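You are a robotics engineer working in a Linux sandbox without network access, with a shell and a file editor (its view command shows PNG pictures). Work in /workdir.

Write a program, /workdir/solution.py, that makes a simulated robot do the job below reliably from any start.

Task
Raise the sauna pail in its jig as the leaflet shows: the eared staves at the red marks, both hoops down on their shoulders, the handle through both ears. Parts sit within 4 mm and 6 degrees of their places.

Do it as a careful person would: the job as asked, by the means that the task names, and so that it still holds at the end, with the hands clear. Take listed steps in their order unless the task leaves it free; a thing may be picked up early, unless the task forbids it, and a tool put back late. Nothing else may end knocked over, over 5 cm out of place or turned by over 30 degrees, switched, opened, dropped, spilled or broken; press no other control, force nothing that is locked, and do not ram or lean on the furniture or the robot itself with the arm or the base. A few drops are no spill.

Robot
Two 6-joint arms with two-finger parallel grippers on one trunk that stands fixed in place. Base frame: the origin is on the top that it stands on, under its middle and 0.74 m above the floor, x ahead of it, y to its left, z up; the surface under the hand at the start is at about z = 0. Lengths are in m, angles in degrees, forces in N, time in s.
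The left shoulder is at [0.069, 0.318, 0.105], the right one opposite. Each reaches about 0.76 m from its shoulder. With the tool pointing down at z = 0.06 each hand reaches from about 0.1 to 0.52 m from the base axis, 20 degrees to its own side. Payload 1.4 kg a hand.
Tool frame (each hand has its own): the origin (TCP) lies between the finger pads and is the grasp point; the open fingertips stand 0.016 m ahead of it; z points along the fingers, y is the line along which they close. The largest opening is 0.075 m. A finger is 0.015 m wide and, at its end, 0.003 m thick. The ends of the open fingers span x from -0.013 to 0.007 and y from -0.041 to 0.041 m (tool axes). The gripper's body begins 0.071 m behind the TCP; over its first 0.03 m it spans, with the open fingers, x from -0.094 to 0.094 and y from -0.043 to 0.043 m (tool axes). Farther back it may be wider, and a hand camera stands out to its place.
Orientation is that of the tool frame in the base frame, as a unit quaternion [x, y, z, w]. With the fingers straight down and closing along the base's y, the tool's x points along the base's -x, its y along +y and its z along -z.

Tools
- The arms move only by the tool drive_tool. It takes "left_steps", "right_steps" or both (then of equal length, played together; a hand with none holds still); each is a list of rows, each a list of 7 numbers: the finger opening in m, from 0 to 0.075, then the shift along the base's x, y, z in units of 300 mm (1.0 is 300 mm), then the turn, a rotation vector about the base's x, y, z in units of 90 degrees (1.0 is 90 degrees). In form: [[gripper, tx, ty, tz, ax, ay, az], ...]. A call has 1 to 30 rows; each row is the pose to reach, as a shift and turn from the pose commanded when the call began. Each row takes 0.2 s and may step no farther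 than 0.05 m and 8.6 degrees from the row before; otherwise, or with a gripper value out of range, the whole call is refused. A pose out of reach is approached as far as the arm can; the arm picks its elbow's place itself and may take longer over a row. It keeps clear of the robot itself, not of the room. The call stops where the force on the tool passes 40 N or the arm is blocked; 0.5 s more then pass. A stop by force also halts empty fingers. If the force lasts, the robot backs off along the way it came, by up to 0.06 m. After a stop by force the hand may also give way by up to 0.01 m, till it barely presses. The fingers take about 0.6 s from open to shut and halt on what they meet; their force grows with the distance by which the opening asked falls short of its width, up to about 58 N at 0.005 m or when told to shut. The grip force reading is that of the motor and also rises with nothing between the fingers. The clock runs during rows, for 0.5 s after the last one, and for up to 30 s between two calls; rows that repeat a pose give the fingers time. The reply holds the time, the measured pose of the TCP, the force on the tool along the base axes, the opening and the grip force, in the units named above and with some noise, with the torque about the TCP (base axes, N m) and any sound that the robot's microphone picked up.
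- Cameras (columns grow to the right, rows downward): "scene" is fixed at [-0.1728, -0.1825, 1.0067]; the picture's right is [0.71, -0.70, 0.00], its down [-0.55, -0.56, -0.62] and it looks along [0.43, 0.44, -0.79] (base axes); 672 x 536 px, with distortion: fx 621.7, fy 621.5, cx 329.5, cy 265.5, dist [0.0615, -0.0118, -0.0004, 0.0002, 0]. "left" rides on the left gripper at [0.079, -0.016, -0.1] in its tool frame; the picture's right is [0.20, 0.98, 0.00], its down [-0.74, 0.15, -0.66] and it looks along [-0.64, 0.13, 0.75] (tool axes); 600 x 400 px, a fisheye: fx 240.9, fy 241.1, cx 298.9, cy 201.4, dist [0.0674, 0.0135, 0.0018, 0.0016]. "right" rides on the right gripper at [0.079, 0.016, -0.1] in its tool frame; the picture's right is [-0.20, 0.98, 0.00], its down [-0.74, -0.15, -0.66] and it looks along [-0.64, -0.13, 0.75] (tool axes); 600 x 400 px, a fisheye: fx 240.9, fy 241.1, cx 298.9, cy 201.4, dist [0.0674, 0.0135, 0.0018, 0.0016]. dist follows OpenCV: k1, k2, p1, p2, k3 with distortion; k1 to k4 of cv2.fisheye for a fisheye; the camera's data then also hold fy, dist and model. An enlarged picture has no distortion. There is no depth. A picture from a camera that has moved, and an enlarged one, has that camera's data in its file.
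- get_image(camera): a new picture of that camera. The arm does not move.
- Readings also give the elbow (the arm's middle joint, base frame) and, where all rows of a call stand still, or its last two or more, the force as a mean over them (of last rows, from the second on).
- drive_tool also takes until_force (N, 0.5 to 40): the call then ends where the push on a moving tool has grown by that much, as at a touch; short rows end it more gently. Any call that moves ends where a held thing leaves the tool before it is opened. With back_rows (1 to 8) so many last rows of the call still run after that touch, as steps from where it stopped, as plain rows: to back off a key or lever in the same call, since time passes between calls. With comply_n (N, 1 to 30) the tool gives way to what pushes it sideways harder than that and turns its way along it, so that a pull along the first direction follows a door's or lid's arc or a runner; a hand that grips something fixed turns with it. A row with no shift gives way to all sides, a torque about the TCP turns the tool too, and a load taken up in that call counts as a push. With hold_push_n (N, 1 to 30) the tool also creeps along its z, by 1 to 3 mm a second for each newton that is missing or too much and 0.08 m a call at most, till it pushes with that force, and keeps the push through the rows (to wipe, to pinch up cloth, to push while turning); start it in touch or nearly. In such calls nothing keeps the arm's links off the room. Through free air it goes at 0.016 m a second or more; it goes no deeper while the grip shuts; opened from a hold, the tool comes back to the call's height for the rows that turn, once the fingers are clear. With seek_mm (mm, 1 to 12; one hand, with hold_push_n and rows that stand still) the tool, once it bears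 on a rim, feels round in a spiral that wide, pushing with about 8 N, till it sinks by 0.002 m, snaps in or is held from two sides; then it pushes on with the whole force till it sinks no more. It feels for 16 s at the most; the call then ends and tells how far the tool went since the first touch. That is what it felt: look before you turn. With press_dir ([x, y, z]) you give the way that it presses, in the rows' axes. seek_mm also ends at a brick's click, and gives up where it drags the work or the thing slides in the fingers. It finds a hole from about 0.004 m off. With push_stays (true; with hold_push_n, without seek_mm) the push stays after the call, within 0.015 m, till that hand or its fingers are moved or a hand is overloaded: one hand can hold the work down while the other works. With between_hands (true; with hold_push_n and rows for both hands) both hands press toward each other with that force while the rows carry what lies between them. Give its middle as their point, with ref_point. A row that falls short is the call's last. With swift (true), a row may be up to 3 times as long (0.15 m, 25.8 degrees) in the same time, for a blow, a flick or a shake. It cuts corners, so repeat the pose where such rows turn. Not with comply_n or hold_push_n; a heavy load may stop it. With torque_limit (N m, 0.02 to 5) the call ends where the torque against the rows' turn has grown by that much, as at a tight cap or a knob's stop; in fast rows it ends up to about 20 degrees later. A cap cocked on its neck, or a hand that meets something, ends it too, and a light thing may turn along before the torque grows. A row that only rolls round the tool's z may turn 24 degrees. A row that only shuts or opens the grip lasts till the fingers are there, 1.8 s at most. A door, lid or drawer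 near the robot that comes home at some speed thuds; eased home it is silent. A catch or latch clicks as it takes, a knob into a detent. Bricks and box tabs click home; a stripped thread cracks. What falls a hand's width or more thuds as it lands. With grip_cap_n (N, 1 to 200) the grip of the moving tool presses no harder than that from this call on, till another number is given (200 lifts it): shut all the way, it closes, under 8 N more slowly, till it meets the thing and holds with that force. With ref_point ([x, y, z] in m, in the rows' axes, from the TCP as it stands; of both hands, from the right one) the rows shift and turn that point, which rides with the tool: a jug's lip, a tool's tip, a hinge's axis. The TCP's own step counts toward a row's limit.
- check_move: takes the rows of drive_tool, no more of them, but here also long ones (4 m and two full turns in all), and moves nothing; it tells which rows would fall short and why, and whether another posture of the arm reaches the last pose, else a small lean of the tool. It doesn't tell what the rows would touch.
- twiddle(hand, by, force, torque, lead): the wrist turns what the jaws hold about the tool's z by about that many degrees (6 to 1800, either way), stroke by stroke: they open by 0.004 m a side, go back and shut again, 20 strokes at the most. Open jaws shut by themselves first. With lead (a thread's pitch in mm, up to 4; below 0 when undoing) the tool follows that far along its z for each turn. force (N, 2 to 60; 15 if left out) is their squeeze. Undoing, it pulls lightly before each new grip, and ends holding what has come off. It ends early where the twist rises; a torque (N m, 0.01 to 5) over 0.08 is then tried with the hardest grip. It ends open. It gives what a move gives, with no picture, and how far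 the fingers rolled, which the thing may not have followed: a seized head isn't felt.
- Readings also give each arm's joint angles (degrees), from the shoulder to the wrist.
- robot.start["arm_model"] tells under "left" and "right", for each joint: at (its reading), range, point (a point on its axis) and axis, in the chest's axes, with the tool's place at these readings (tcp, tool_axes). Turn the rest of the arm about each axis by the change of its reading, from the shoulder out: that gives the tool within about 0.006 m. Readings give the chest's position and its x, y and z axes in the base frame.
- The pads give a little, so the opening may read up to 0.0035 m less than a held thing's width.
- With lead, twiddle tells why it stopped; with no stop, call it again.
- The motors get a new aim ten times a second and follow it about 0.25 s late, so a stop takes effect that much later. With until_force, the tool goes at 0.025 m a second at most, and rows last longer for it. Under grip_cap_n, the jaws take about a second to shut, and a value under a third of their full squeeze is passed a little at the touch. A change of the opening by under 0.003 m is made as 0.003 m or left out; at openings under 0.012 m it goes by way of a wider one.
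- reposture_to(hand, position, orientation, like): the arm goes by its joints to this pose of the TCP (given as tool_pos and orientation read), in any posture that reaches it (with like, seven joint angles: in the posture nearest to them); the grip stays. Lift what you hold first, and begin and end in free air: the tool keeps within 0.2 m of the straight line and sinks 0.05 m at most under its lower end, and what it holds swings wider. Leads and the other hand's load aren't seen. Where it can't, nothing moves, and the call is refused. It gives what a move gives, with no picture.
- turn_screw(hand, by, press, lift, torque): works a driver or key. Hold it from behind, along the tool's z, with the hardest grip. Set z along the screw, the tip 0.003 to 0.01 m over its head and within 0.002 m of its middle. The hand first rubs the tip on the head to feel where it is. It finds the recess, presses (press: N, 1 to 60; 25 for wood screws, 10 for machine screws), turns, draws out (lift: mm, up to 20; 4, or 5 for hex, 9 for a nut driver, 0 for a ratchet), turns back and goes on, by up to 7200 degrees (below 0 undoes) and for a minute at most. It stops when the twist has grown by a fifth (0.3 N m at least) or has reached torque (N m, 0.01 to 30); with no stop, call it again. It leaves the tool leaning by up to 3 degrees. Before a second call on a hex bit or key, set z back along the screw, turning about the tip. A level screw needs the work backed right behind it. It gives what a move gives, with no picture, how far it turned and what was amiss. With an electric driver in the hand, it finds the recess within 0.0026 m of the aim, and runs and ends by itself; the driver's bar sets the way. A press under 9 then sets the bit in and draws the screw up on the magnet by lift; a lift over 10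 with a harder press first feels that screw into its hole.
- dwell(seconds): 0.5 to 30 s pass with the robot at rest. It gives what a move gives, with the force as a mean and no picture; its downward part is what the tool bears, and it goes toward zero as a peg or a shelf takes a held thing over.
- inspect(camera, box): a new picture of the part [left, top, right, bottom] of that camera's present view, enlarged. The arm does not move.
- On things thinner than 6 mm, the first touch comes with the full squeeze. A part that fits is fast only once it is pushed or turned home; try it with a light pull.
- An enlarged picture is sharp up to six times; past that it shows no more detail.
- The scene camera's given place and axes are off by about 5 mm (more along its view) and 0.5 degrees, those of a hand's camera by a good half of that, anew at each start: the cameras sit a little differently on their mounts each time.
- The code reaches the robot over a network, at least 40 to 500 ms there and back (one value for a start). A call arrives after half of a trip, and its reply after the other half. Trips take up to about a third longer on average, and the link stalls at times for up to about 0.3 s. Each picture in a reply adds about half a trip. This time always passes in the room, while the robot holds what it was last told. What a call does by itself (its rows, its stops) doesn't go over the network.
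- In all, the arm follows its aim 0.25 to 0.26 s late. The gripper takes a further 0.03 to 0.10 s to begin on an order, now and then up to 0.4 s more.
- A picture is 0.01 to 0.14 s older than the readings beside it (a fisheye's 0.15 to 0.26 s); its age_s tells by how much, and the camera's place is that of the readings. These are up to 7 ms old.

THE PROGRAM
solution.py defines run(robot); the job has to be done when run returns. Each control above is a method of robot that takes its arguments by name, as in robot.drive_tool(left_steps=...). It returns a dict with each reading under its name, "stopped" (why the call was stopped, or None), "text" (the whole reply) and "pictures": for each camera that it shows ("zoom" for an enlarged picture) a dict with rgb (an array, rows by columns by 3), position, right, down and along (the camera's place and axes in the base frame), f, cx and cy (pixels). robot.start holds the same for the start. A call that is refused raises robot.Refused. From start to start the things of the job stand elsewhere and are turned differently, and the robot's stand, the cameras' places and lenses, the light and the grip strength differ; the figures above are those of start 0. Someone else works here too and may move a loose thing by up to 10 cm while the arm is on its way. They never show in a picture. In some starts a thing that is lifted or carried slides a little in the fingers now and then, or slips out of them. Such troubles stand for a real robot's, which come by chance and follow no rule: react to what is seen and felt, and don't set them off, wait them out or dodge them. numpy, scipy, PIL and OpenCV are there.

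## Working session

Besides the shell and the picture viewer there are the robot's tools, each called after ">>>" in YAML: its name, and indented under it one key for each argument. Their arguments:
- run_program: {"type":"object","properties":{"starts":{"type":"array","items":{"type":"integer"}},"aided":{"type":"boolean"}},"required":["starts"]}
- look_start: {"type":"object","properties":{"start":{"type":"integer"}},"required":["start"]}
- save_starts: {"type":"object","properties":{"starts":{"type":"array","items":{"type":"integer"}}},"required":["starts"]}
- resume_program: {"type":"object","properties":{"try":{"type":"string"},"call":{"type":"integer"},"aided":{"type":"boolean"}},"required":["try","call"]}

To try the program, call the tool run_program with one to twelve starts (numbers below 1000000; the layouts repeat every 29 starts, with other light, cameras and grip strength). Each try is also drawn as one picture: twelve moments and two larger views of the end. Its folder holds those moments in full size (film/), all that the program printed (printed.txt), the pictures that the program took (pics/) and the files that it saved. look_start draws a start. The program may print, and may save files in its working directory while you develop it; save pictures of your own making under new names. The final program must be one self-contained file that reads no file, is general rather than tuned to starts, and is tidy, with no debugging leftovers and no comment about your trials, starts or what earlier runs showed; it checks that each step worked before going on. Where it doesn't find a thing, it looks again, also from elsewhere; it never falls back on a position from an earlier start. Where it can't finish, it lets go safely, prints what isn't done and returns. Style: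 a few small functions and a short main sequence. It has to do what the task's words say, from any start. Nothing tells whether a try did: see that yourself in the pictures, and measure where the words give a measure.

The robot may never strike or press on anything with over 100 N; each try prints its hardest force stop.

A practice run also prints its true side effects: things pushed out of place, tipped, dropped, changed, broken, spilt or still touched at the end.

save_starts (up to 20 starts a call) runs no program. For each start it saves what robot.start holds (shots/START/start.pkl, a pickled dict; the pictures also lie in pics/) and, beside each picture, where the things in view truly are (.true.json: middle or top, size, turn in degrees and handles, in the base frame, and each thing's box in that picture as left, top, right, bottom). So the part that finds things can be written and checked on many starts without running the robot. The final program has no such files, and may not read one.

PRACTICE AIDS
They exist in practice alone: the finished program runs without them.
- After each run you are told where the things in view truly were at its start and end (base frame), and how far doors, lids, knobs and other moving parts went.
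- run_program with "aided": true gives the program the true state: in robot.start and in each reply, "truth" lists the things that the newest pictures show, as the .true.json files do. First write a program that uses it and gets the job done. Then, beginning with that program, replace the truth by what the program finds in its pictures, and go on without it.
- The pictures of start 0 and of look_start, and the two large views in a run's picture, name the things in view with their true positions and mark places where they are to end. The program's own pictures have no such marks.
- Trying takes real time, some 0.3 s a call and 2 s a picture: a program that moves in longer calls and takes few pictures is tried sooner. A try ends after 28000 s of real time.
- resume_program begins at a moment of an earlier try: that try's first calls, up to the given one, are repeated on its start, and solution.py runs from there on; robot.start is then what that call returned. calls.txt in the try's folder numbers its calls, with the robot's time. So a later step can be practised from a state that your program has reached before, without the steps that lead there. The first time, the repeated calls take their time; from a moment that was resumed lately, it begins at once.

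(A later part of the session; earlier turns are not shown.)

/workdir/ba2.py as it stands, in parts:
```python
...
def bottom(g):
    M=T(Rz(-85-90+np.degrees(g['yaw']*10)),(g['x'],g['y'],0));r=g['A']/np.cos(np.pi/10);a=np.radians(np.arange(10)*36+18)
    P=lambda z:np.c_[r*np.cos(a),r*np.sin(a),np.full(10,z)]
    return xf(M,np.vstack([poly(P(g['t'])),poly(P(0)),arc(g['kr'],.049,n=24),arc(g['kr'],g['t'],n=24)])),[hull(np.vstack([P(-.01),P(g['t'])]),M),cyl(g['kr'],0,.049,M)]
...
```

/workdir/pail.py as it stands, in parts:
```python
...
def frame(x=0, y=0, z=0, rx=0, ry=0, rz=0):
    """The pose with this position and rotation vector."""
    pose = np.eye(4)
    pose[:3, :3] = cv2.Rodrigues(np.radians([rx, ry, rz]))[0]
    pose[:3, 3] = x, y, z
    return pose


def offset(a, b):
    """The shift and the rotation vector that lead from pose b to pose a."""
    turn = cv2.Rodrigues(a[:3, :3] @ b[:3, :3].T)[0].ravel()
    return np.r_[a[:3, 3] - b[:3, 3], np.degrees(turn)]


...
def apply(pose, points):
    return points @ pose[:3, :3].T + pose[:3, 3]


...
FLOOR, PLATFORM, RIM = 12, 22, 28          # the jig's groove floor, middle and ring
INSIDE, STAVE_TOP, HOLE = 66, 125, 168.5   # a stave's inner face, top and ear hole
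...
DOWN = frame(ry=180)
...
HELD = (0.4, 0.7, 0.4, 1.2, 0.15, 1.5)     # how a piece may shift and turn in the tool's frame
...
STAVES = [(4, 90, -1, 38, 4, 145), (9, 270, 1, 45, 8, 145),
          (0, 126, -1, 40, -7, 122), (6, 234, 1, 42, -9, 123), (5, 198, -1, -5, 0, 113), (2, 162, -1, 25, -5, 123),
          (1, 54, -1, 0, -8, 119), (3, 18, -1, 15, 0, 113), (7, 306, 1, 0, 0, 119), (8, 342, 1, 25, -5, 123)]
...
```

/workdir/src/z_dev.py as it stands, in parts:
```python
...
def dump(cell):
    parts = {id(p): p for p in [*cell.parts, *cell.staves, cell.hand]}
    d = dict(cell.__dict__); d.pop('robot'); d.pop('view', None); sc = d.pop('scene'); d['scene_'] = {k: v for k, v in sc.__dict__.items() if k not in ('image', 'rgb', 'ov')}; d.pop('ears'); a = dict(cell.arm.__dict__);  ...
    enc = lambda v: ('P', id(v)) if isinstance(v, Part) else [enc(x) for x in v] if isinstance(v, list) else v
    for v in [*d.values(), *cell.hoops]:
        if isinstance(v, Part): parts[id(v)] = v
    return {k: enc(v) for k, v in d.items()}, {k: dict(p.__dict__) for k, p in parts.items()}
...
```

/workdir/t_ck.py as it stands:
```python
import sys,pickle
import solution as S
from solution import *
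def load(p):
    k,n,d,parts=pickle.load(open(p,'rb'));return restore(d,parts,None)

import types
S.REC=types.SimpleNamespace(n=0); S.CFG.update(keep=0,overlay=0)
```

View /workdir/v/a.png

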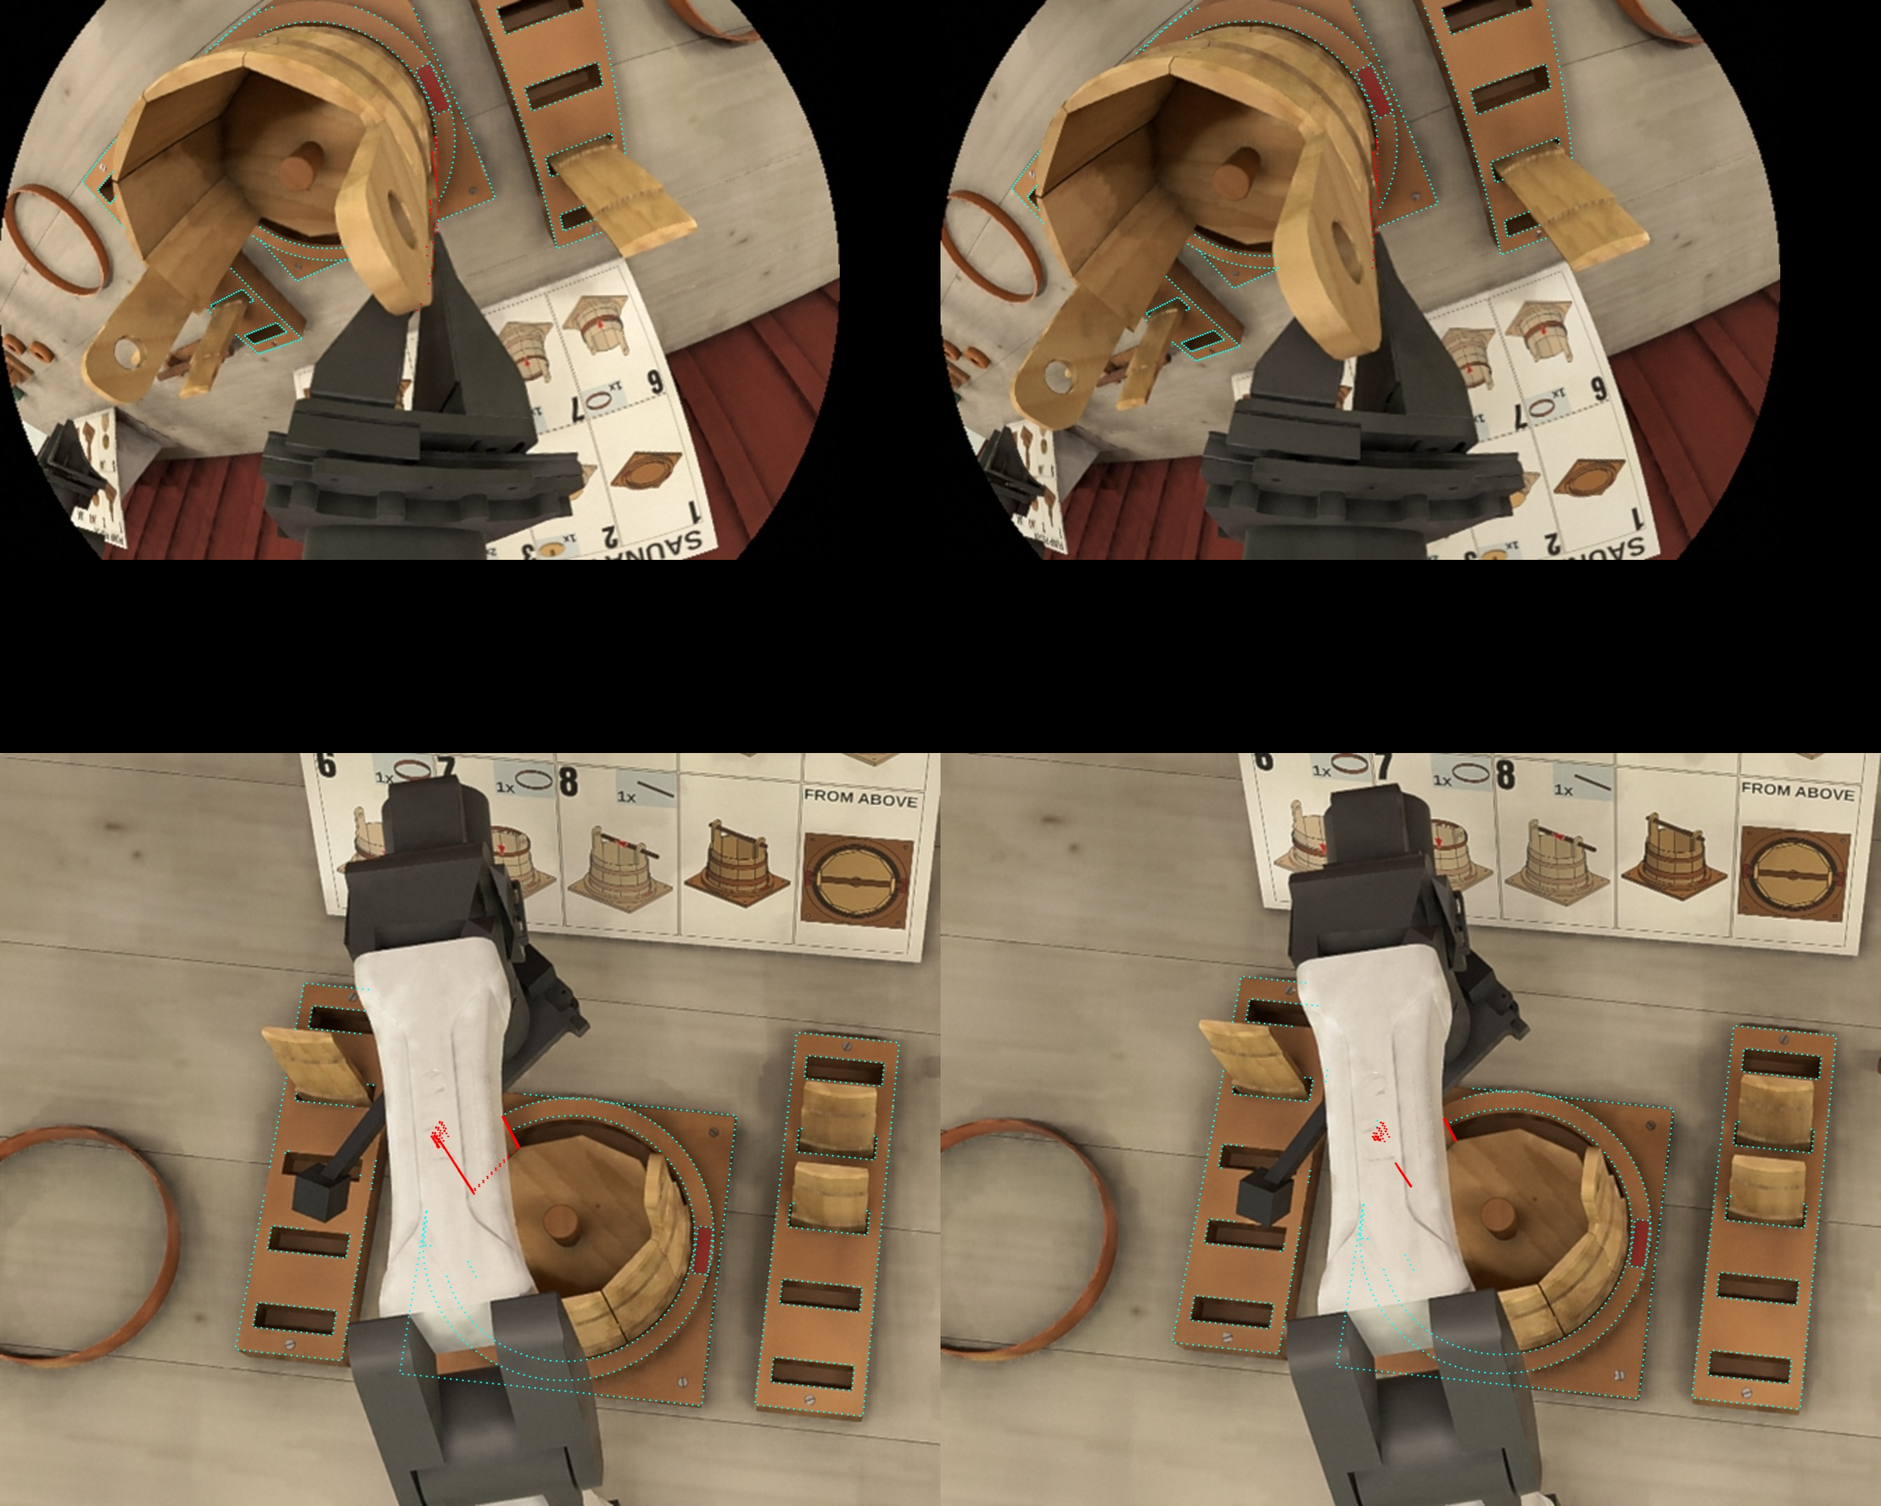

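```bash
cd /workdir; cat > t_sv.py <<'E'
from t_pic import *
run=sys.argv[1]; lo,hi=map(int,sys.argv[2:4])
sv=pickle.load(open(f'runs/{run}/servo.pkl','rb')); a=load(f'runs/{run}/ck09.pkl').arm
print(a.limits)
for e in sv:
    if lo<=e['n']<=hi and len(e['path'])>3:
        print(e['n'],len(e['path']),'q0',e['q0'],'move',e['path'][-1]-e['q0'],'lag',e['path'][-1]-e['q'],'aim-m',e['aims'][-1]-e['m'],'F',e['force'])
E
python3 t_sv.py 031_start14 276 387; python3 t_sv.py 031_start5 276 448
```

```text
[[-148.  -88.   25.  -88.    2. -118.]
 [ 173.  118.  175.   88.  178.  118.]]
278 25 q0 [-48.09  15.69  81.07  84.56  90.65  43.45] move [ 32.04  -2.09   0.75   0.28   0.38 -93.89] lag [ 0.02  0.1  -0.13 -0.1   0.18  0.21] aim-m [ 0.29 -1.08  0.46  0.56  0.88 -0.35] F [2.4 0.4 0.8]
290 9 q0 [-14.94  12.36  85.32  83.53  90.81 -51.46] move [ 0.12 -0.4   4.26 -3.77  0.09  0.11] lag [ 0.04  0.85  0.18 -0.21  0.06  0.  ] aim-m [ 0.27 -0.33  0.8  -0.81  0.29  0.36] F [3.  0.9 4. ]
302 9 q0 [-15.01  12.75  84.68  83.96  90.83 -51.65] move [ 0.05 -0.63  4.69 -4.22  0.02  0.21] lag [ 0.05  0.92  0.12 -0.39  0.01 -0.29] aim-m [ 0.12 -0.27  0.73 -0.98  0.05  0.26] F [2.5 0.6 4.4]
314 9 q0 [-15.18  12.37  85.21  83.78  90.81 -51.69] move [ 0.1  -0.61  4.63 -4.1   0.    0.09] lag [ 0.08  1.03  0.15 -0.36  0.02 -0.04] aim-m [ 0.23 -0.26  0.92 -0.95  0.03  0.32] F [1.5 0.5 3. ]
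327 9 q0 [-14.78  12.26  85.38  83.69  90.99 -51.12] move [ 0.07 -0.61  4.56 -4.04 -0.19 -0.15] lag [ 0.07  0.84  0.25 -0.   -0.08 -0.15] aim-m [ 0.24 -0.43  1.01 -0.6  -0.61 -0.31] F [2.2 0.6 3.2]
344 9 q0 [-14.78  12.66  84.94  83.81  90.8  -51.22] move [ 0.04 -0.51  4.44 -4.04  0.04 -0.04] lag [ 0.04  0.61  0.48 -0.46 -0.01 -0.03] aim-m [ 0.12 -0.67  1.3  -0.94  0.06  0.05] F [3.3 0.6 4.3]
363 9 q0 [-15.04  12.47  85.07  83.1   91.55 -47.05] move [ 0.04 -0.52  4.59 -4.02 -0.17  0.04] lag [ 0.04  0.32  0.85 -1.17 -0.06  0.1 ] aim-m [ 0.2  -0.85  1.33 -1.52 -0.4   0.28] F [2.5 2.1 2.9]
377 9 q0 [-15.25  12.68  84.81  83.26  91.33 -47.25] move [ 0.09 -0.55  4.57 -4.18  0.15  0.07] lag [ 0.06  0.18  0.09 -0.65  0.08  0.01] aim-m [ 0.2  -0.99  0.62 -1.03  0.48  0.31] F [2.  1.1 1.3]
380 4 q0 [-15.22  11.95  89.3   79.73  91.39 -47.19] move [ 0.26 -0.13  1.43 -1.65  0.09  0.22] lag [-0.1  -0.01  0.44 -0.67 -0.15  0.08] aim-m [ 0.35 -1.17  0.97 -1.05  0.34  0.75] F [2.6 1.5 1.6]
382 4 q0 [-14.85  11.92  90.2   78.64  91.62 -46.95] move [ 0.01  0.46 -5.57  5.12 -0.    0.01] lag [ 0.01  0.01  0.02  0.1  -0.03  0.01] aim-m [ 0.14  0.71 -0.99  0.7  -0.03  0.12] F [-3.1 -1.6 -1.4]
386 40 q0 [-14.85  12.36  84.6   83.66  91.65 -46.95] move [ 25.77 -42.48  29.64 -24.91 -13.37  93.88] lag [ 0.13  0.18  0.45 -0.72  0.14  0.38] aim-m [ 0.59 -0.66  0.99 -1.1  -0.39  1.05] F [0.6 0.4 1.7]
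[[-148.  -88.   25.  -88.    2. -118.]
 [ 173.  118.  175.   88.  178.  118.]]
277 27 q0 [-48.38  14.59  81.54  83.27  92.65  40.74] move [ 32.51  -2.16   1.65  -0.37  -0.56 -93.22] lag [-0.17 -0.34  0.1  -0.04  0.19 -0.52] aim-m [ 0.21  0.67 -1.1   0.59 -0.53 -1.02] F [-2.6  0.  -2.6]
292 9 q0 [-15.12  10.39  87.58  80.25  92.12 -48.95] move [ 0.13 -0.31  4.34 -3.82  0.04  0.31] lag [ 0.13  1.38  1.39 -1.28  0.04  0.01] aim-m [ 0.3   0.73  1.84 -1.87  0.11  0.62] F [0.8 0.7 6.9]
310 9 q0 [-15.24  10.37  87.63  80.16  91.98 -48.96] move [ 0.1  -0.13  4.13 -3.73  0.14  0.1 ] lag [-0.    0.47  0.85 -1.29 -0.1   0.04] aim-m [ 0.16  0.49  1.1  -1.76  0.29  0.35] F [1.8 0.6 5.2]
325 9 q0 [-15.44  10.33  87.59  80.46  92.01 -49.19] move [ 0.07 -0.47  4.49 -4.13  0.17  0.2 ] lag [-0.06  0.34  0.39 -0.82  0.07  0.13] aim-m [ 0.05 -0.39  0.64 -1.31  0.41  0.6 ] F [1.6 1.4 2. ]
343 9 q0 [-14.91  10.02  88.01  80.11  92.13 -48.52] move [-0.01 -0.24  4.21 -3.78 -0.06 -0.12] lag [-0.01  0.51  0.85 -1.07 -0.06  0.32] aim-m [ 0.22  0.17  1.45 -1.55 -0.22  0.14] F [1.9 1.4 5.7]
354 9 q0 [-14.96  10.48  87.56  80.2   92.21 -48.55] move [-0.   -0.22  4.09 -3.84 -0.05 -0.09] lag [-0.    0.83  0.46 -1.19 -0.01 -0.02] aim-m [ 0.09  0.5   1.06 -1.67 -0.09 -0.15] F [ 1.6 -0.2  5.3]
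375 9 q0 [-15.17  10.36  87.7   80.22  92.27 -47.16] move [-0.01 -0.26  4.21 -3.93 -0.05 -0.31] lag [-0.01  0.83  0.6  -1.22 -0.04  0.19] aim-m [-0.07  0.29  1.23 -2.01 -0.12 -0.39] F [ 1.7 -0.3  7. ]
388 9 q0 [-15.35  10.74  87.34  80.15  92.22 -47.65] move [ 0.   -0.51  4.26 -3.76  0.04  0.05] lag [ 0.    1.83  0.82 -0.97  0.04  0.11] aim-m [ 0.01  0.72  1.45 -1.75  0.18  0.23] F [1.9 0.  8.1]
401 10 q0 [-15.55  10.13  87.69  79.99  92.22 -47.82] move [ 0.06 -0.13  4.32 -3.79  0.05  0.09] lag [ 0.06  1.25  1.6  -1.54  0.    0.09] aim-m [ 0.07  1.45  2.   -2.32  0.11  0.24] F [2.3 0.  9.8]
414 9 q0 [-15.13  10.31  87.78  80.04  92.37 -47.15] move [ 0.09 -0.41  4.32 -3.83 -0.14 -0.2 ] lag [ 0.09  1.59  1.18 -1.27 -0.09 -0.13] aim-m [ 0.17  0.58  1.64 -1.93 -0.35 -0.53] F [1.4 1.3 6.5]
424 9 q0 [-15.03  10.97  86.79  80.54  92.27 -47.22] move [-0.03 -0.61  4.71 -4.26  0.03 -0.13] lag [-0.03  1.4   1.38 -1.45  0.07 -0.12] aim-m [-0.02  0.38  1.84 -2.12  0.12 -0.5 ] F [ 2.  -0.1  7.3]
441 9 q0 [-14.96   9.7   88.5   79.96  92.22 -50.68] move [ 0.05 -0.22  4.1  -3.8  -0.1   0.2 ] lag [-0.05  0.23 -0.11  0.02 -0.1  -0.13] aim-m [-0.08 -0.13  0.17 -0.6  -0.33  0.27] F [ 1.2  0.7 -0.1]
446 4 q0 [-14.61   9.26  93.3   75.37  92.21 -50.28] move [ 0.02  0.37 -5.45  5.08  0.    0.02] lag [0.02 0.12 0.03 0.22 0.   0.02] aim-m [ 0.1   0.92 -0.93  0.7  -0.01  0.06] F [-4.1 -0.6 -2.9]
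```

```bash
cd /workdir; for s in 14 5 7; do echo "### $s"; sed -n '/^== 9 /,/^== 10 /p' runs/031_start$s/log.txt | grep -v "route\|jig\|stave 0.00\|settle" | cut -c1-150 ; done | head -170; cat > t_seat.py <<'E'
from t_pic import *
for s in (0,2,3,5,7,9,11,14,22):
    c=load(f'runs/031_start{s}/ck10.pkl'); print(s,'bottom',offset(c.bottom.pose,frame(z=22))[:3])
    for slot,ang,*_ in STAVES[:7]:
        if ang in (90,54,126): print('  ',ang,offset(inv(frame(rz=ang)@frame(INSIDE+.2,0,FLOOR))@c.staves[slot].pose,np.eye(4)))
E
python3 t_seat.py
```

```text
### 14
== 9 the stave at 54 degrees: call 263, 984s
   [267] plain stave 0.81 n144 [-0.11 -0.01 -0.01  0.   -0.02 -0.05]
   [271] plain stave 0.78 n144 [-0.07 -0.02 -0.    0.   -0.    0.06]
   near True [-0.07  0.02 -0.13  0.05  0.26 -0.02] 6 6
   width 7.0
   [276] plain stave 0.74 n172 [0.15 0.21 0.06 0.47 0.12 1.07]
   [276] plain stave 0.77 n171 [-0.28 -0.02  0.39  0.35  0.38  1.18]
   [276] plain stave 0.74 n173 [-1.17 -0.55 -2.28  0.42  0.35  1.02]
   [276] plain stave 0.49 n152 [-2.79  0.48  1.23 -3.24  1.27  1.56]
   [275] plain stave 0.85 n144 [0.06 0.2  0.06 0.5  0.05 0.54]
   [279] plain stave 0.65 n141 [ 0.12  0.47  0.05  0.37  0.07 -1.61]
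   [289] plain stave 0.43 n100 [-0.02  0.09 -0.01  0.52 -0.06 -0.5 ]
   near True [ 0.29 -0.33 -0.55 -0.12 -0.01  0.  ] 3 2.5
   near False [ 1.06 -0.6   5.37 -0.59 -0.67  0.06] 4 3
   [297] plain stave 0.38 n104 [-0.06  0.06 -0.02  0.49 -0.06 -0.  ]
   near True [-0.11  0.03  0.25  0.08  0.13 -0.16] 3 2.5
   near False [-0.16  0.07  5.47 -0.49 -0.54  0.4 ] 4 3
   near True [0.36 0.03 0.07 0.05 0.07 0.01] 3 2.5
   near False [-0.1  -0.09  6.02 -0.58 -0.6   0.13] 4 3
   near True [ 0.69  0.64 -0.14  0.2  -0.05  0.22] 3 2.5
   near False [ 2.24 -0.85  5.32 -0.6  -0.87  0.22] 4 3
   [334] plain stave 0.34 n104 [ 0.1   0.02  0.01  1.04 -0.02 -0.05]
   [343] plain stave 0.34 n104 [-0.07  0.13 -0.02  0.48 -0.08 -0.21]
   near True [-0.47  0.02 -0.23  0.04  0.1   0.08] 3 2.5
   near False [ 0.81  0.07  5.28 -0.36 -0.51  0.1 ] 4 3
   [352] plain stave 0.74 n137 [ 0.    0.08 -0.08  1.2  -0.01  2.89]
   near True [ 0.94  0.2   0.4   0.1  -0.14  0.  ] 3 2.5
   near False [-1.42  1.58  5.69  0.03  0.01 -0.04] 4 3
   near True [-0.72 -0.06  0.07 -0.02  0.22  0.02] 3 2.5
   near True [-2.56  2.03  1.71  0.16  0.33  0.04] 4 3
   [387] plain stave 0.54 n105 [ 0.08  0.65 -0.27  0.06 -0.02  0.81]
   near True [-0.88  1.75  0.78  0.33  0.07  0.62] 3 4
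== 10 the stave at 18 degrees: call 387, 1340s
### 5
== 9 the stave at 54 degrees: call 262, 1075s
   [266] plain stave 0.85 n150 [ 0.05 -0.02  0.    0.01 -0.09 -0.02]
   [270] plain stave 0.77 n149 [-0.03 -0.01 -0.03  0.   -0.04  0.08]
   near True [-0.08  0.85  0.43 -0.39 -0.03  0.01] 6 6
   width 6.8999999999999995
   [275] plain stave 0.81 n177 [-0.01  0.29  0.03  0.15  0.03  0.34]
   [275] plain stave 0.80 n176 [-0.93  0.12  0.12  0.05  0.76  0.41]
   [275] plain stave 0.81 n176 [-1.86 -0.16 -5.19  0.08  0.65  0.37]
   [275] plain stave 0.78 n175 [ -2.82  -0.44 -10.6    0.08   0.65   0.34]
   [274] plain stave 0.78 n148 [0.04 0.71 0.05 0.37 0.01 0.44]
   [279] plain stave 0.68 n101 [-0.36  0.42 -0.14  0.2   0.05  0.81]
   [279] plain stave 0.79 n108 [-0.54  0.05 -1.05 -1.21 -0.03  2.72]
   [278] plain stave 0.66 n143 [0.46 0.22 0.15 1.75 0.07 0.66]
   SLID at call 279 plain stave [-0.54  0.05 -1.05 -1.21 -0.03  2.72]
   near True [ 1.03 -0.32  0.32 -0.16 -0.14 -0.18] 3 2.5
   near False [ 1.86 -0.81 13.03 -0.94 -1.16  0.11] 4 3
   near True [ 0.18 -0.63  0.29 -0.28 -0.12 -0.01] 3 2.5
   near False [-2.27  2.58  5.12  0.29  0.09 -0.16] 4 3
   near True [-0.6  -0.31  0.23 -0.06  0.2  -0.13] 3 2.5
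   near False [-1.63  1.15  3.76 -0.    0.05 -0.14] 4 3
   near True [ 0.37 -0.35  0.2  -0.08 -0.18  0.12] 3 2.5
   near False [-0.34  1.3   6.44 -0.04 -0.28 -0.42] 4 3
   near True [-0.44  0.3  -0.18  0.02 -0.05  0.09] 3 2.5
   near False [-2.11  2.54  6.69 -0.03 -0.2  -0.01] 4 3
   [363] plain stave 0.66 n110 [ 0.33 -0.28  0.05  0.66 -0.08  2.37]
   [363] plain stave 0.69 n112 [ 0.57 -0.11  1.91 -0.54  0.26 -1.06]
   [362] plain stave 0.73 n140 [ 0.36 -0.03  0.15  1.87  0.02  2.05]
   near True [-0.52  0.13  0.14  0.01 -0.05  0.29] 3 2.5
   near False [-2.17  2.31  6.93 -0.04 -0.17 -0.25] 4 3
   near True [ 0.25 -0.73 -0.96 -0.03  0.03 -0.04] 3 2.5
   near False [ 0.97 -0.76 13.17 -1.12 -1.32 -0.08] 4 3
   near True [ 0.92 -0.83  1.07 -0.28 -0.28 -0.03] 3 2.5
   near False [ 1.49 -1.06 13.39 -0.88 -1.06 -0.06] 4 3
   near True [ 0.92  0.29 -0.16  0.05 -0.14  0.29] 3 2.5
   near False [ 1.66  0.1  13.15 -0.89 -1.26  0.26] 4 3
   near True [-0.43 -0.39  0.52  0.08  0.15  0.1 ] 3 2.5
   near False [ 0.91 -0.96 13.3  -0.92 -1.09  0.11] 4 3
   [431] plain stave 0.75 n110 [ 0.07 -0.44  0.21  0.88 -0.11  3.81]
   [431] plain stave 0.77 n107 [ 0.72 -0.04  0.24  1.33 -0.1  -1.6 ]
   [430] plain stave 0.69 n145 [ 0.18  0.7   0.06  1.8   0.04 -1.34]
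   near True [ 0.32  0.57 -0.12  0.03 -0.12 -0.14] 3 2.5
   near True [-0.34  0.52  0.75 -0.05 -0.11  0.22] 4 3
   [448] plain stave 0.70 n71 [-0.04 -0.12 -0.27 -0.16 -0.04 -0.59]
   near True [-0.43 -0.86  0.82 -0.2  -0.13 -0.6 ] 3 4
== 10 the stave at 18 degrees: call 448, 1586s
### 7
== 9 the stave at 54 degrees: call 255, 1008s
   [259] plain stave 0.69 n150 [-0.2   0.08 -0.06 -0.01 -0.07  0.23]
   [268] plain stave 0.70 n146 [ 0.04 -0.03 -0.01  0.01 -0.02 -0.13]
   near True [ 0.32  0.2   0.1   0.19  0.14 -0.22] 6 6
   width 6.8999999999999995
   [273] plain stave 0.84 n196 [ 0.27  0.5   0.49  0.32  0.08 -0.12]
   [273] plain stave 0.85 n196 [-0.45  0.11  1.06  0.25  0.28 -0.1 ]
   [273] plain stave 0.84 n196 [-1.08 -0.19 -4.39  0.29  0.21 -0.14]
   [273] plain stave 0.85 n196 [-1.73 -0.48 -9.95  0.3   0.2  -0.16]
   [272] plain stave 0.70 n147 [ 0.23  0.4   0.16  0.6   0.01 -0.22]
   [277] plain stave 0.62 n155 [-0.11  0.03  0.03 -0.67  0.02  0.31]
   [277] plain stave 0.64 n155 [-0.26  0.05  0.78 -1.21  0.14  0.18]
   [277] plain stave 0.63 n134 [-0.4   0.11 -1.83  0.82  0.13  1.22]
   [277] plain stave 0.58 n133 [-0.38  0.02  0.77 -0.22  0.22  0.79]
   [276] plain stave 0.66 n143 [-0.11 -0.54 -0.05  0.67 -0.    4.52]
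   [282] plain stave 0.55 n128 [ 0.04 -0.11  0.09 -0.02  0.04 -0.06]
   [282] plain stave 0.47 n127 [-0.52 -0.09  1.09  0.57 -0.95 -0.23]
   [282] plain stave 0.62 n121 [-0.58 -0.1   1.25  0.38  0.76  0.84]
   [282] plain stave 0.59 n117 [-0.68 -0.15  2.2   0.54  0.79  1.4 ]
   [287] plain stave 0.54 n117 [-0.01 -0.15  0.1   0.46 -0.05  0.03]
   [287] plain stave 0.57 n128 [-0.08 -0.01  1.3  -0.37 -0.28  1.82]
   [287] plain stave 0.56 n124 [-0.08 -0.02  0.94 -0.11 -0.25  1.32]
   [287] plain stave 0.56 n125 [-0.28  0.1  -2.29 -0.13 -0.09  1.57]
   near True [ 0.4  -0.64 -0.1  -0.07 -0.07 -0.17] 3 2.5
   near False [-2.13  1.8   6.24 -0.1  -0.2  -0.23] 4 3
   [295] plain stave 0.69 n108 [ 0.25  0.06 -0.01 -0.52  0.05  0.17]
   [295] plain stave 0.70 n110 [ 0.39  0.06 -1.09 -0.68 -0.06 -0.09]
   [295] plain stave 0.68 n112 [-0.09  0.04 -1.98 -0.2   0.25  0.89]
   [295] plain stave 0.67 n106 [-0.17 -0.16  1.65  0.33  0.2   1.11]
   [302] plain stave 0.68 n108 [ 0.39 -0.31  0.19 -0.43  0.02  0.05]
   [302] plain stave 0.72 n109 [ 0.36 -0.    1.02 -0.13  0.04  0.27]
   [302] plain stave 0.63 n117 [-0.11 -0.06  1.37 -0.31  0.3   0.91]
   [302] plain stave 0.64 n115 [-0.2  -0.06  1.25 -0.32  0.32  1.01]
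   near True [ 0.08  0.13 -0.13  0.07  0.02 -0.04] 3 2.5
   near False [-2.81  2.89  5.82  0.08 -0.07 -0.09] 4 3
   [311] plain stave 0.67 n127 [ 0.61 -0.23  0.17 -0.4   0.11  0.01]
   [311] plain stave 0.72 n125 [ 0.41  0.01  1.37 -0.69  0.31 -0.02]
   [311] plain stave 0.71 n126 [ 0.35  0.21 -4.2  -0.86  0.3   0.07]
   [311] plain stave 0.69 n122 [ 0.21 -0.07  2.12 -0.31  0.38  0.55]
   [316] plain stave 0.65 n105 [ 0.2   0.1  -0.05  0.27 -0.08 -0.11]
   [316] plain stave 0.65 n106 [ 0.46 -0.   -0.54  0.37 -0.37 -0.03]
   [316] plain stave 0.52 n107 [ 0.1  -0.07  0.72  0.25 -0.16  0.78]
   [316] plain stave 0.60 n102 [ 0.27 -0.06  0.08  0.5  -0.27  0.16]
   near True [-1.29  0.66 -1.01  0.29  0.3  -0.36] 3 2.5
   near False [-2.19  1.69  5.92 -0.08 -0.25 -0.14] 4 3
   [324] plain stave 0.64 n111 [ 0.47  0.19 -0.09 -0.8   0.01  0.78]
   [324] plain stave 0.65 n109 [ 0.82 -0.01 -0.38 -0.57 -0.24  0.31]
   [324] plain stave 0.62 n108 [ 0.35 -0.05  0.    0.6   0.1   1.12]
   [324] plain stave 0.66 n108 [ 0.17 -0.   -1.38  0.13  0.2   1.63]
   [331] plain stave 0.67 n105 [ 0.46 -0.24  0.15  0.07 -0.02  0.05]
   [331] plain stave 0.70 n105 [ 0.75 -0.02  0.37  0.23 -0.27 -0.16]
   [331] plain stave 0.72 n108 [ 0.54  0.12 -3.92  0.22 -0.12  0.2 ]
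   [331] plain stave 0.65 n106 [ 0.54 -0.   -1.54  0.2  -0.19  0.81]
   near True [-0.87  0.05 -0.83  0.08  0.34  0.03] 3 2.5
   near False [-0.8   2.95  6.05 -0.06 -0.46  0.06] 4 3
   [339] plain stave 0.64 n107 [ 0.44 -0.1   0.06  0.13  0.02  0.21]
   [339] plain stave 0.66 n106 [ 0.61 -0.04  0.36  0.17 -0.1   0.04]
   [339] plain stave 0.68 n107 [ 0.31  0.   -1.19 -0.31  0.08  0.6 ]
   [339] plain stave 0.63 n106 [ 0.17 -0.   -2.16  0.17  0.15  0.63]
   [347] plain stave 0.51 n114 [ 0.3   0.03 -0.02 -0.14 -0.02  0.23]
   [347] plain stave 0.51 n115 [ 0.18 -0.12  1.78  0.66  0.06 -0.09]
   [347] plain stave 0.49 n113 [ 0.12 -0.05 -0.27  0.08  0.1  -0.02]
   [347] plain stave 0.48 n109 [ 0.06 -0.11  0.26  0.52  0.14 -0.46]
   near True [-1.19 -0.15 -1.31  0.22  0.24 -0.14] 3 2.5
   near False [-2.71  1.63  9.32 -0.26 -0.37 -0.11] 4 3
   [357] plain stave 0.71 n142 [ 0.97 -0.3   0.21  1.03  0.03  0.85]
   [357] plain stave 0.76 n133 [ 1.05 -0.1   2.28  3.08  0.06  0.79]
   [357] plain stave 0.71 n133 [ 0.85  0.02 -0.57  0.75  0.08  1.26]
   [357] plain stave 0.69 n122 [ 0.81 -0.01  0.37  0.24  0.07  1.24]
   [356] plain stave 0.64 n145 [ 0.2   0.51  0.14  1.07 -0.06  0.58]
   [363] plain stave 0.56 n111 [ 0.46 -0.09 -0.01  0.8  -0.01  0.17]
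   [363] plain stave 0.57 n112 [ 0.77 -0.06 -0.1   0.55 -0.18 -0.22]
   [363] plain stave 0.59 n114 [ 0.58 -0.09  0.99  0.14 -0.12 -0.09]
   [363] plain stave 0.60 n110 [ 0.34 -0.12  0.82  0.39 -0.1   0.92]
   [369] plain stave 0.64 n112 [ 0.22 -0.13  0.03  0.07 -0.04  0.25]
   [369] plain stave 0.65 n107 [ 0.64 -0.05 -0.13  0.13 -0.38 -0.  ]
   [369] plain stave 0.65 n114 [ 0.23 -0.12  1.21  0.75 -0.11  0.71]
   [369] plain stave 0.65 n112 [ 0.13 -0.13  0.98  0.2  -0.04  0.64]
   near True [-0.66  0.7  -1.05  0.21  0.06 -0.06] 3 2.5
   near True [-0.44  0.71  1.2   0.11 -0.01 -0.09] 4 3
   [377] plain stave 0.65 n113 [0.27 0.57 0.25 0.77 0.16 0.4 ]
   near True [-0.44  0.8  -0.12  0.79  0.25  0.67] 3 4
== 10 the stave at 18 degrees: call 377, 1314s
0 bottom [-0.32 -0.01  0.28]
   90 [-0.23  0.96 -1.79 -0.11  0.1   0.06]
   126 [-0.4  -0.47  0.38  0.27 -0.1  -0.05]
   54 [-0.1   0.35 -0.2  -0.1  -0.32  0.75]
2 bottom [-0.23  0.59  0.22]
   90 [ 0.19  0.44  0.04  0.18 -0.04 -0.04]
   126 [ 0.26 -0.47  0.47  0.01 -0.29  0.38]
   54 [ 0.1   0.14 -0.31  0.62  0.2   0.62]
3 bottom [0.19 0.21 0.47]
   90 [-0.1   0.31  0.32 -0.25 -0.08  0.09]
   126 [ 0.24  1.19  0.17  0.22 -0.14  0.12]
   54 [-0.68  1.02 -0.65  0.6  -0.16  1.35]
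5 bottom [-0.07 -0.09  0.41]
   90 [-0.35 -0.07  0.36 -0.2  -0.1   0.09]
   126 [ 0.15 -0.75  0.3   0.01 -0.2   0.16]
   54 [-0.43 -0.86  0.82 -0.2  -0.13 -0.6 ]
7 bottom [ 0.59 -0.5   0.61]
   90 [ 0.52  1.06 -0.49 -0.35 -0.19  0.57]
   126 [-0.47 -0.43  0.35  0.07 -0.03 -0.23]
   54 [-0.44  0.8  -0.12  0.79  0.25  0.67]
9 bottom [-0.12  0.19  0.61]
   90 [ 0.13 -0.67  0.03 -0.58 -0.17 -0.08]
   126 [ 0.79 -0.15 -0.14  0.2  -0.2   0.07]
   54 [ 0.43 -0.54 -0.37  0.23 -0.17  1.13]
11 bottom [0.15 0.18 0.47]
   90 [-0.24  1.05 -0.58 -0.51 -0.04  0.08]
   126 [-0.71  0.7   1.33 -0.58 -0.05 -2.39]
   54 [ 0.04  0.14 -0.05  0.04 -0.25  0.87]
14 bottom [ 0.16 -0.1   0.3 ]
   90 [-0.45 -0.65  0.42 -0.23 -0.04 -0.04]
   126 [ 0.03 -0.2   0.15 -0.01 -0.2   0.08]
   54 [-0.88  1.75  0.78  0.33  0.07  0.62]
22 bottom [-0.55 -0.17  0.64]
   90 [-0.84  0.39  2.11 -0.87  0.09 -0.  ]
   126 [-0.33 -1.02  1.   -0.4  -0.25 -0.11]
   54 [-0.3  -0.03 -0.22  0.25 -0.6   0.49]
```

```bash
cd /workdir; cat > t_snap.py <<'E'
from t_pic import *
def snaps(run):
    f=open(f'runs/{run}/snap.pkl','rb'); out=[]
    while True:
        try: out.append(pickle.load(f))
        except EOFError: return out
E
cat > t_gs.py <<'E'
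from t_snap import *
R={}
for s in (0,2,3,5,6,7,9,10,11,12,14,22):
    for e in snaps(f'031_start{s}'):
        if e['held'] and e['part']<10 and tuple(e['spread'])==HELD and e['r'][0]>0.55:
            slot,ang,side,tilt,shift,height=[p for p in STAVES if p[0]==e['part']][0]
            g=frame(3.8, shift * side, height, rz=90 * side) @ DOWN @ frame(ry=-tilt)
            # pose of the stave relative to nominal, in the stave's own frame: radial at grasp, radial at foot, tilt, yaw
            d=g@e['r'][1]; dg=g@e['grip']
            f=lambda d:(apply(d,np.array([3.8,0,height]))[0]-3.8,d[0,3],*offset(d,np.eye(4))[[4,5]])
            first=(inv(e['world'])@e['tool']@e['r'][1])[:2,3]
            R.setdefault(ang,[]).append((s,e['n'],e['fisheye'],norm(first)>120,e['r'][0],*f(d),*f(dg)))
for ang,L in R.items():
    L=np.array(L,float); print(ang)
    for fish in (1,0):
        for rack in (1,0):
            M=L[(L[:,2]==fish)&(L[:,3]==rack)]
            if len(M): print('   ','hand ' if fish else 'scene','rack' if rack else 'jig ',len(M),'mean',M[:,5:9].mean(0),'sd',M[:,5:9].std(0),' grip',M[:,9:].mean(0),M[:,9:].std(0))
pickle.dump(R,open('gs.pkl','wb'))
E
python3 t_gs.py
```

```text
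90
    hand  rack 12 mean [-0.24 -0.1  -0.06 -0.02] sd [0.08 0.43 0.17 0.2 ]  grip [-0.09  0.18 -0.11 -0.07] [0.67 0.95 0.18 0.19]
    hand  jig  48 mean [-0.26 -0.23 -0.01  0.  ] sd [0.13 0.35 0.11 0.17]  grip [-0.1   0.3  -0.16 -0.06] [0.67 1.09 0.22 0.2 ]
    scene rack 10 mean [ 0.09  1.24 -0.46  0.09] sd [1.04 1.58 0.43 0.32]  grip [-0.17 -0.06 -0.04 -0.12] [0.7  0.9  0.14 0.15]
    scene jig  19 mean [-0.25 -0.49  0.09  0.19] sd [0.67 1.82 0.52 0.22]  grip [ 0.28  0.59 -0.12 -0.06] [0.56 1.13 0.28 0.09]
270
    hand  rack 11 mean [ 0.68  0.95 -0.11  0.13] sd [0.12 0.57 0.2  0.32]  grip [ 0.27  0.43 -0.06  0.13] [0.5  0.85 0.21 0.23]
    hand  jig  42 mean [ 0.63  1.03 -0.16  0.23] sd [0.15 0.38 0.12 0.32]  grip [ 0.22  0.38 -0.06  0.15] [0.48 0.83 0.2  0.22]
    scene rack 10 mean [ 0.64  2.64 -0.79  0.35] sd [0.65 2.29 0.85 0.42]  grip [ 0.34  0.52 -0.07  0.14] [0.51 0.85 0.21 0.25]
    scene jig  23 mean [ 0.31  1.72 -0.56  0.5 ] sd [0.9  0.92 0.27 0.46]  grip [ 0.33  0.73 -0.16  0.17] [0.57 0.9  0.19 0.24]
126
    hand  rack 11 mean [-0.74 -2.42  0.79 -0.13] sd [0.11 0.28 0.13 0.13]  grip [-1.   -1.55  0.26 -0.14] [0.3  0.35 0.1  0.16]
    hand  jig  46 mean [-0.79 -2.93  1.01 -0.34] sd [0.22 0.32 0.13 0.56]  grip [-0.98 -1.53  0.26 -0.13] [0.3  0.35 0.1  0.16]
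    scene rack 5 mean [-0.3  -1.8   0.7   0.21] sd [0.51 0.2  0.18 0.41]  grip [-0.94 -1.49  0.26 -0.12] [0.2  0.22 0.11 0.15]
    scene jig  13 mean [-0.72 -3.35  1.23 -0.23] sd [0.44 0.38 0.12 0.3 ]  grip [-0.78 -1.43  0.3  -0.  ] [0.05 0.22 0.09 0.05]
234
    hand  rack 9 mean [ 0.34 -1.07  0.66  0.48] sd [0.1  0.28 0.11 0.2 ]  grip [-0.53 -0.67  0.07  0.44] [0.5  0.39 0.08 0.2 ]
    hand  jig  35 mean [ 0.19 -1.24  0.66  0.65] sd [0.29 0.28 0.15 0.42]  grip [-0.51 -0.66  0.07  0.44] [0.51 0.4  0.08 0.21]
    scene rack 8 mean [ 0.51 -0.76  0.59  0.63] sd [0.58 0.72 0.26 0.25]  grip [-0.47 -0.67  0.09  0.52] [0.51 0.4  0.06 0.28]
    scene jig  23 mean [-0.68 -1.92  0.58  0.61] sd [0.97 1.75 0.5  0.51]  grip [-0.48 -1.17  0.32  0.7 ] [0.4  0.72 0.35 0.27]
198
    hand  rack 11 mean [-0.79 -1.76  0.49  0.77] sd [0.09 0.11 0.09 0.21]  grip [-1.05 -1.42  0.19 -0.15] [0.27 0.2  0.13 0.21]
    hand  jig  29 mean [-0.84 -2.07  0.62  0.42] sd [0.1  0.22 0.13 0.36]  grip [-1.03 -1.41  0.19 -0.16] [0.27 0.19 0.13 0.2 ]
    scene rack 7 mean [-0.62 -1.28  0.33  0.67] sd [0.66 0.53 0.14 0.35]  grip [-1.08 -1.49  0.21 -0.16] [0.28 0.21 0.13 0.22]
    scene jig  30 mean [-0.91 -1.5   0.3   0.81] sd [0.49 2.43 1.31 0.53]  grip [-1.06 -0.91 -0.07 -0.1 ] [0.24 1.85 0.98 0.25]
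162
    hand  rack 10 mean [-0.64 -2.24  0.74  0.1 ] sd [0.08 0.25 0.11 0.19]  grip [-0.81 -1.35  0.25  0.08] [0.25 0.28 0.08 0.16]
    hand  jig  31 mean [-0.69 -2.8   0.98 -0.2 ] sd [0.16 0.29 0.13 0.44]  grip [-0.81 -1.34  0.25  0.08] [0.25 0.28 0.08 0.16]
    scene rack 5 mean [-0.26 -1.51  0.58  0.12] sd [0.49 0.23 0.14 0.54]  grip [-0.95 -1.45  0.23  0.07] [0.24 0.34 0.09 0.2 ]
    scene jig  19 mean [-0.98 -3.14  1.01  0.48] sd [0.48 0.5  0.19 0.38]  grip [-0.96 -1.53  0.26  0.15] [0.16 0.24 0.1  0.17]
54
    hand  rack 10 mean [-0.72 -2.13  0.68 -0.3 ] sd [0.08 0.2  0.08 0.21]  grip [-0.91 -1.31  0.2   0.02] [0.29 0.42 0.12 0.15]
    hand  jig  15 mean [-0.97 -2.88  0.92 -1.37] sd [0.6  0.86 0.21 1.77]  grip [-1.08 -1.01 -0.03 -0.55] [0.41 0.37 0.34 1.09]
    scene rack 6 mean [-0.81 -2.02  0.58 -0.35] sd [0.36 0.33 0.15 0.34]  grip [-0.92 -1.39  0.23 -0.03] [0.33 0.5  0.14 0.14]
    scene jig  25 mean [-1.19 -2.02  0.4  -0.9 ] sd [0.57 1.11 0.61 1.71]  grip [-1.03 -1.2   0.08 -0.32] [0.38 0.38 0.26 0.72]
18
    hand  rack 10 mean [-0.87 -2.16  0.65  1.02] sd [0.08 0.13 0.05 0.22]  grip [-1.19 -1.88  0.35  0.13] [0.56 0.38 0.2  0.48]
    hand  jig  25 mean [-0.83 -2.6   0.9   0.89] sd [0.14 0.22 0.13 0.27]  grip [-1.21 -1.56  0.17  0.2 ] [0.52 1.   0.56 0.65]
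    scene rack 7 mean [-0.55 -1.63  0.55  1.06] sd [0.44 0.63 0.28 0.44]  grip [-1.1  -1.78  0.35  0.06] [0.56 0.3  0.2  0.27]
    scene jig  2 mean [-1.55  1.93 -1.79  1.49] sd [0.13 0.18 0.16 0.02]  grip [-1.55  1.52 -1.58  1.38] [0. 0. 0. 0.]
306
    hand  rack 10 mean [ 0.36 -0.64  0.48 -0.59] sd [0.09 0.22 0.07 0.15]  grip [-0.14 -0.27  0.06 -0.09] [0.23 0.38 0.11 0.25]
    hand  jig  35 mean [ 0.35 -0.91  0.61 -0.48] sd [0.07 0.25 0.1  0.44]  grip [-0.15 -0.28  0.06 -0.07] [0.23 0.39 0.11 0.25]
    scene rack 6 mean [ 0.54 -0.31  0.41 -0.01] sd [0.41 0.39 0.13 0.16]  grip [-0.13 -0.2   0.03 -0.14] [0.19 0.39 0.12 0.28]
    scene jig  15 mean [ 0.13 -0.83  0.46 -0.22] sd [0.38 0.25 0.13 0.4 ]  grip [-0.18 -0.21  0.01 -0.19] [0.17 0.33 0.13 0.19]
342
    hand  rack 10 mean [ 0.37 -1.01  0.64  0.2 ] sd [0.15 0.25 0.11 0.4 ]  grip [-0.46 -0.57  0.05  0.  ] [0.35 0.32 0.12 0.32]
    hand  jig  36 mean [ 0.32 -1.06  0.64  0.04] sd [0.21 0.3  0.19 0.38]  grip [-0.38 -0.51  0.06  0.03] [0.45 0.45 0.13 0.37]
    scene rack 7 mean [0.55 0.08 0.22 0.23] sd [0.89 1.44 0.34 0.09]  grip [-0.41 -0.6   0.09 -0.08] [0.38 0.33 0.11 0.33]
    scene jig  9 mean [-0.1  -1.13  0.48  0.25] sd [0.32 0.37 0.24 0.2 ]  grip [-0.5  -0.69  0.09 -0.2 ] [0.38 0.36 0.13 0.4 ]
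```

```bash
cd /workdir; for r in runs/030_* runs/031_*; do echo "## $r"; grep -h "SLID\|left the tool\|slipped\|not where\|thud" $r/log.txt | cut -c1-160; done; grep -n "== 1[3-5]\|TROUBLE\|!!" runs/031_start6/log.txt | cut -c1-220
```

```text
## runs/030_start0
## runs/030_start10
   SLID at call 452 narrow hoop [-0.03  1.03  0.39  0.77  4.4  -1.97]
   SLID at call 480 narrow hoop [ 0.54  0.46 -2.24  2.48  7.35 -3.31]
## runs/030_start12
   SLID at call 28 bottom [ 1.69 -1.76 -5.1   1.31 -2.85  2.86]
## runs/030_start14
## runs/030_start2
## runs/030_start22
   SLID at call 282 plain stave [-0.7   0.16  1.22 -0.35 -1.1   0.35]
## runs/030_start28
## runs/030_start3
   SLID at call 28 bottom [ 6.86 -0.74 10.59 -1.42  0.62 -4.58]
## runs/030_start5
## runs/030_start6
   SLID at call 547 handle [-3.08  0.28  2.82 -0.01 -1.32  0.7 ]
## runs/030_start8
## runs/030_start9
## runs/031_start0
   SLID at call 31 bottom [ 0.84  0.95 -5.32  1.09  4.07  3.02]
   SLID at call 78 eared stave [ 0.59 -0.16  1.56 -0.97 -0.5  -0.05]
   SLID at call 165 plain stave [ 4.68 -0.67  3.56 -0.6   0.16  0.54]
   SLID at call 380 plain stave [-0.59 -0.76  4.15 -0.13 -0.57 -0.43]
## runs/031_start10
   SLID at call 189 eared stave [11.98 -0.3  -0.74  1.45 -6.55 -2.1 ]
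## runs/031_start11
   SLID at call 320 plain stave [ 0.49  0.32  3.73 -2.08  1.79 -0.8 ]
   SLID at call 398 plain stave [ 0.73 -0.49 -1.31 -0.2  -0.08  0.37]
## runs/031_start12
   SLID at call 230 plain stave [-1.3  -0.41  6.41 -3.76  1.97 -0.61]
## runs/031_start14
   SLID at call 222 plain stave [-0.8   0.14  0.55  0.29  0.57 -0.06]
   SLID at call 716 handle [-2.97  0.64  2.67 -0.01 -0.23  0.31]
## runs/031_start2
## runs/031_start22
   SLID at call 30 bottom [-1.77  0.79  0.26  0.31 -4.27  1.32]
## runs/031_start3
   SLID at call 74 bottom [-1.44  0.38 -0.13 -0.22  0.1   0.24]
   SLID at call 648 handle [-0.98 -2.17  1.26 -0.04  3.6   1.91]
## runs/031_start5
   SLID at call 63 eared stave [ 2.04 -0.05  3.63 -0.25  0.38  0.16]
   SLID at call 279 plain stave [-0.54  0.05 -1.05 -1.21 -0.03  2.72]
   SLID at call 735 handle [-5.57 -0.69  4.44  0.01  1.07  1.86]
## runs/031_start6
   SLID at call 300 plain stave [ 1.28 -0.3   2.88 -0.27 -0.17 -1.43]
   !! 398 stopped in row 9 (left hand): the held thing left the tool; the commanded pose is now the measured one []
   TROUBLE at call 398: the arm was stopped: stopped in row 9 (left hand): the held thing left the tool; the commanded pose is now the measured one
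   !! 501 stopped in row 30 (left hand): the held thing left the tool; the commanded pose is now the measured one []
   TROUBLE at call 501: the arm was stopped: stopped in row 30 (left hand): the held thing left the tool; the commanded pose is now the measured one
## runs/031_start7
   SLID at call 792 broad hoop [-1.89 -0.49 -0.3  -0.67  5.07  0.26]
   SLID at call 996 handle [-3.76  0.53  3.09 -0.02 -1.25  0.79]
## runs/031_start9
   SLID at call 63 eared stave [ 5.5  -0.02 10.93 -0.27 -3.87  0.34]
   SLID at call 115 eared stave [ 4.53  0.42  6.44  0.01 -1.56 -0.  ]
   SLID at call 123 eared stave [-0.52  0.15 -0.82  0.06  1.32 -0.24]
   SLID at call 330 plain stave [-0.04  0.18  5.31 -0.61  1.44 -1.06]
   SLID at call 531 narrow hoop [ 0.26 -0.2   1.85  0.07 -1.22 -0.36]
   SLID at call 613 handle [-4.72 -0.46  5.03  0.08  2.02  0.74]
621:== 13 the broad hoop: call 385, 1397s
634:   !! 398 stopped in row 9 (left hand): the held thing left the tool; the commanded pose is now the measured one []
635:   TROUBLE at call 398: the arm was stopped: stopped in row 9 (left hand): the held thing left the tool; the commanded pose is now the measured one
697:== 14 its seat: call 479, 1629s
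708:== 15 the narrow hoop: call 481, 1640s
730:   !! 501 stopped in row 30 (left hand): the held thing left the tool; the commanded pose is now the measured one []
731:   TROUBLE at call 501: the arm was stopped: stopped in row 30 (left hand): the held thing left the tool; the commanded pose is now the measured one
761:   TROUBLE at call 515: the narrow hoop was not found
791:   TROUBLE at call 531: the narrow hoop was not found
821:   TROUBLE at call 547: the narrow hoop was not found
```

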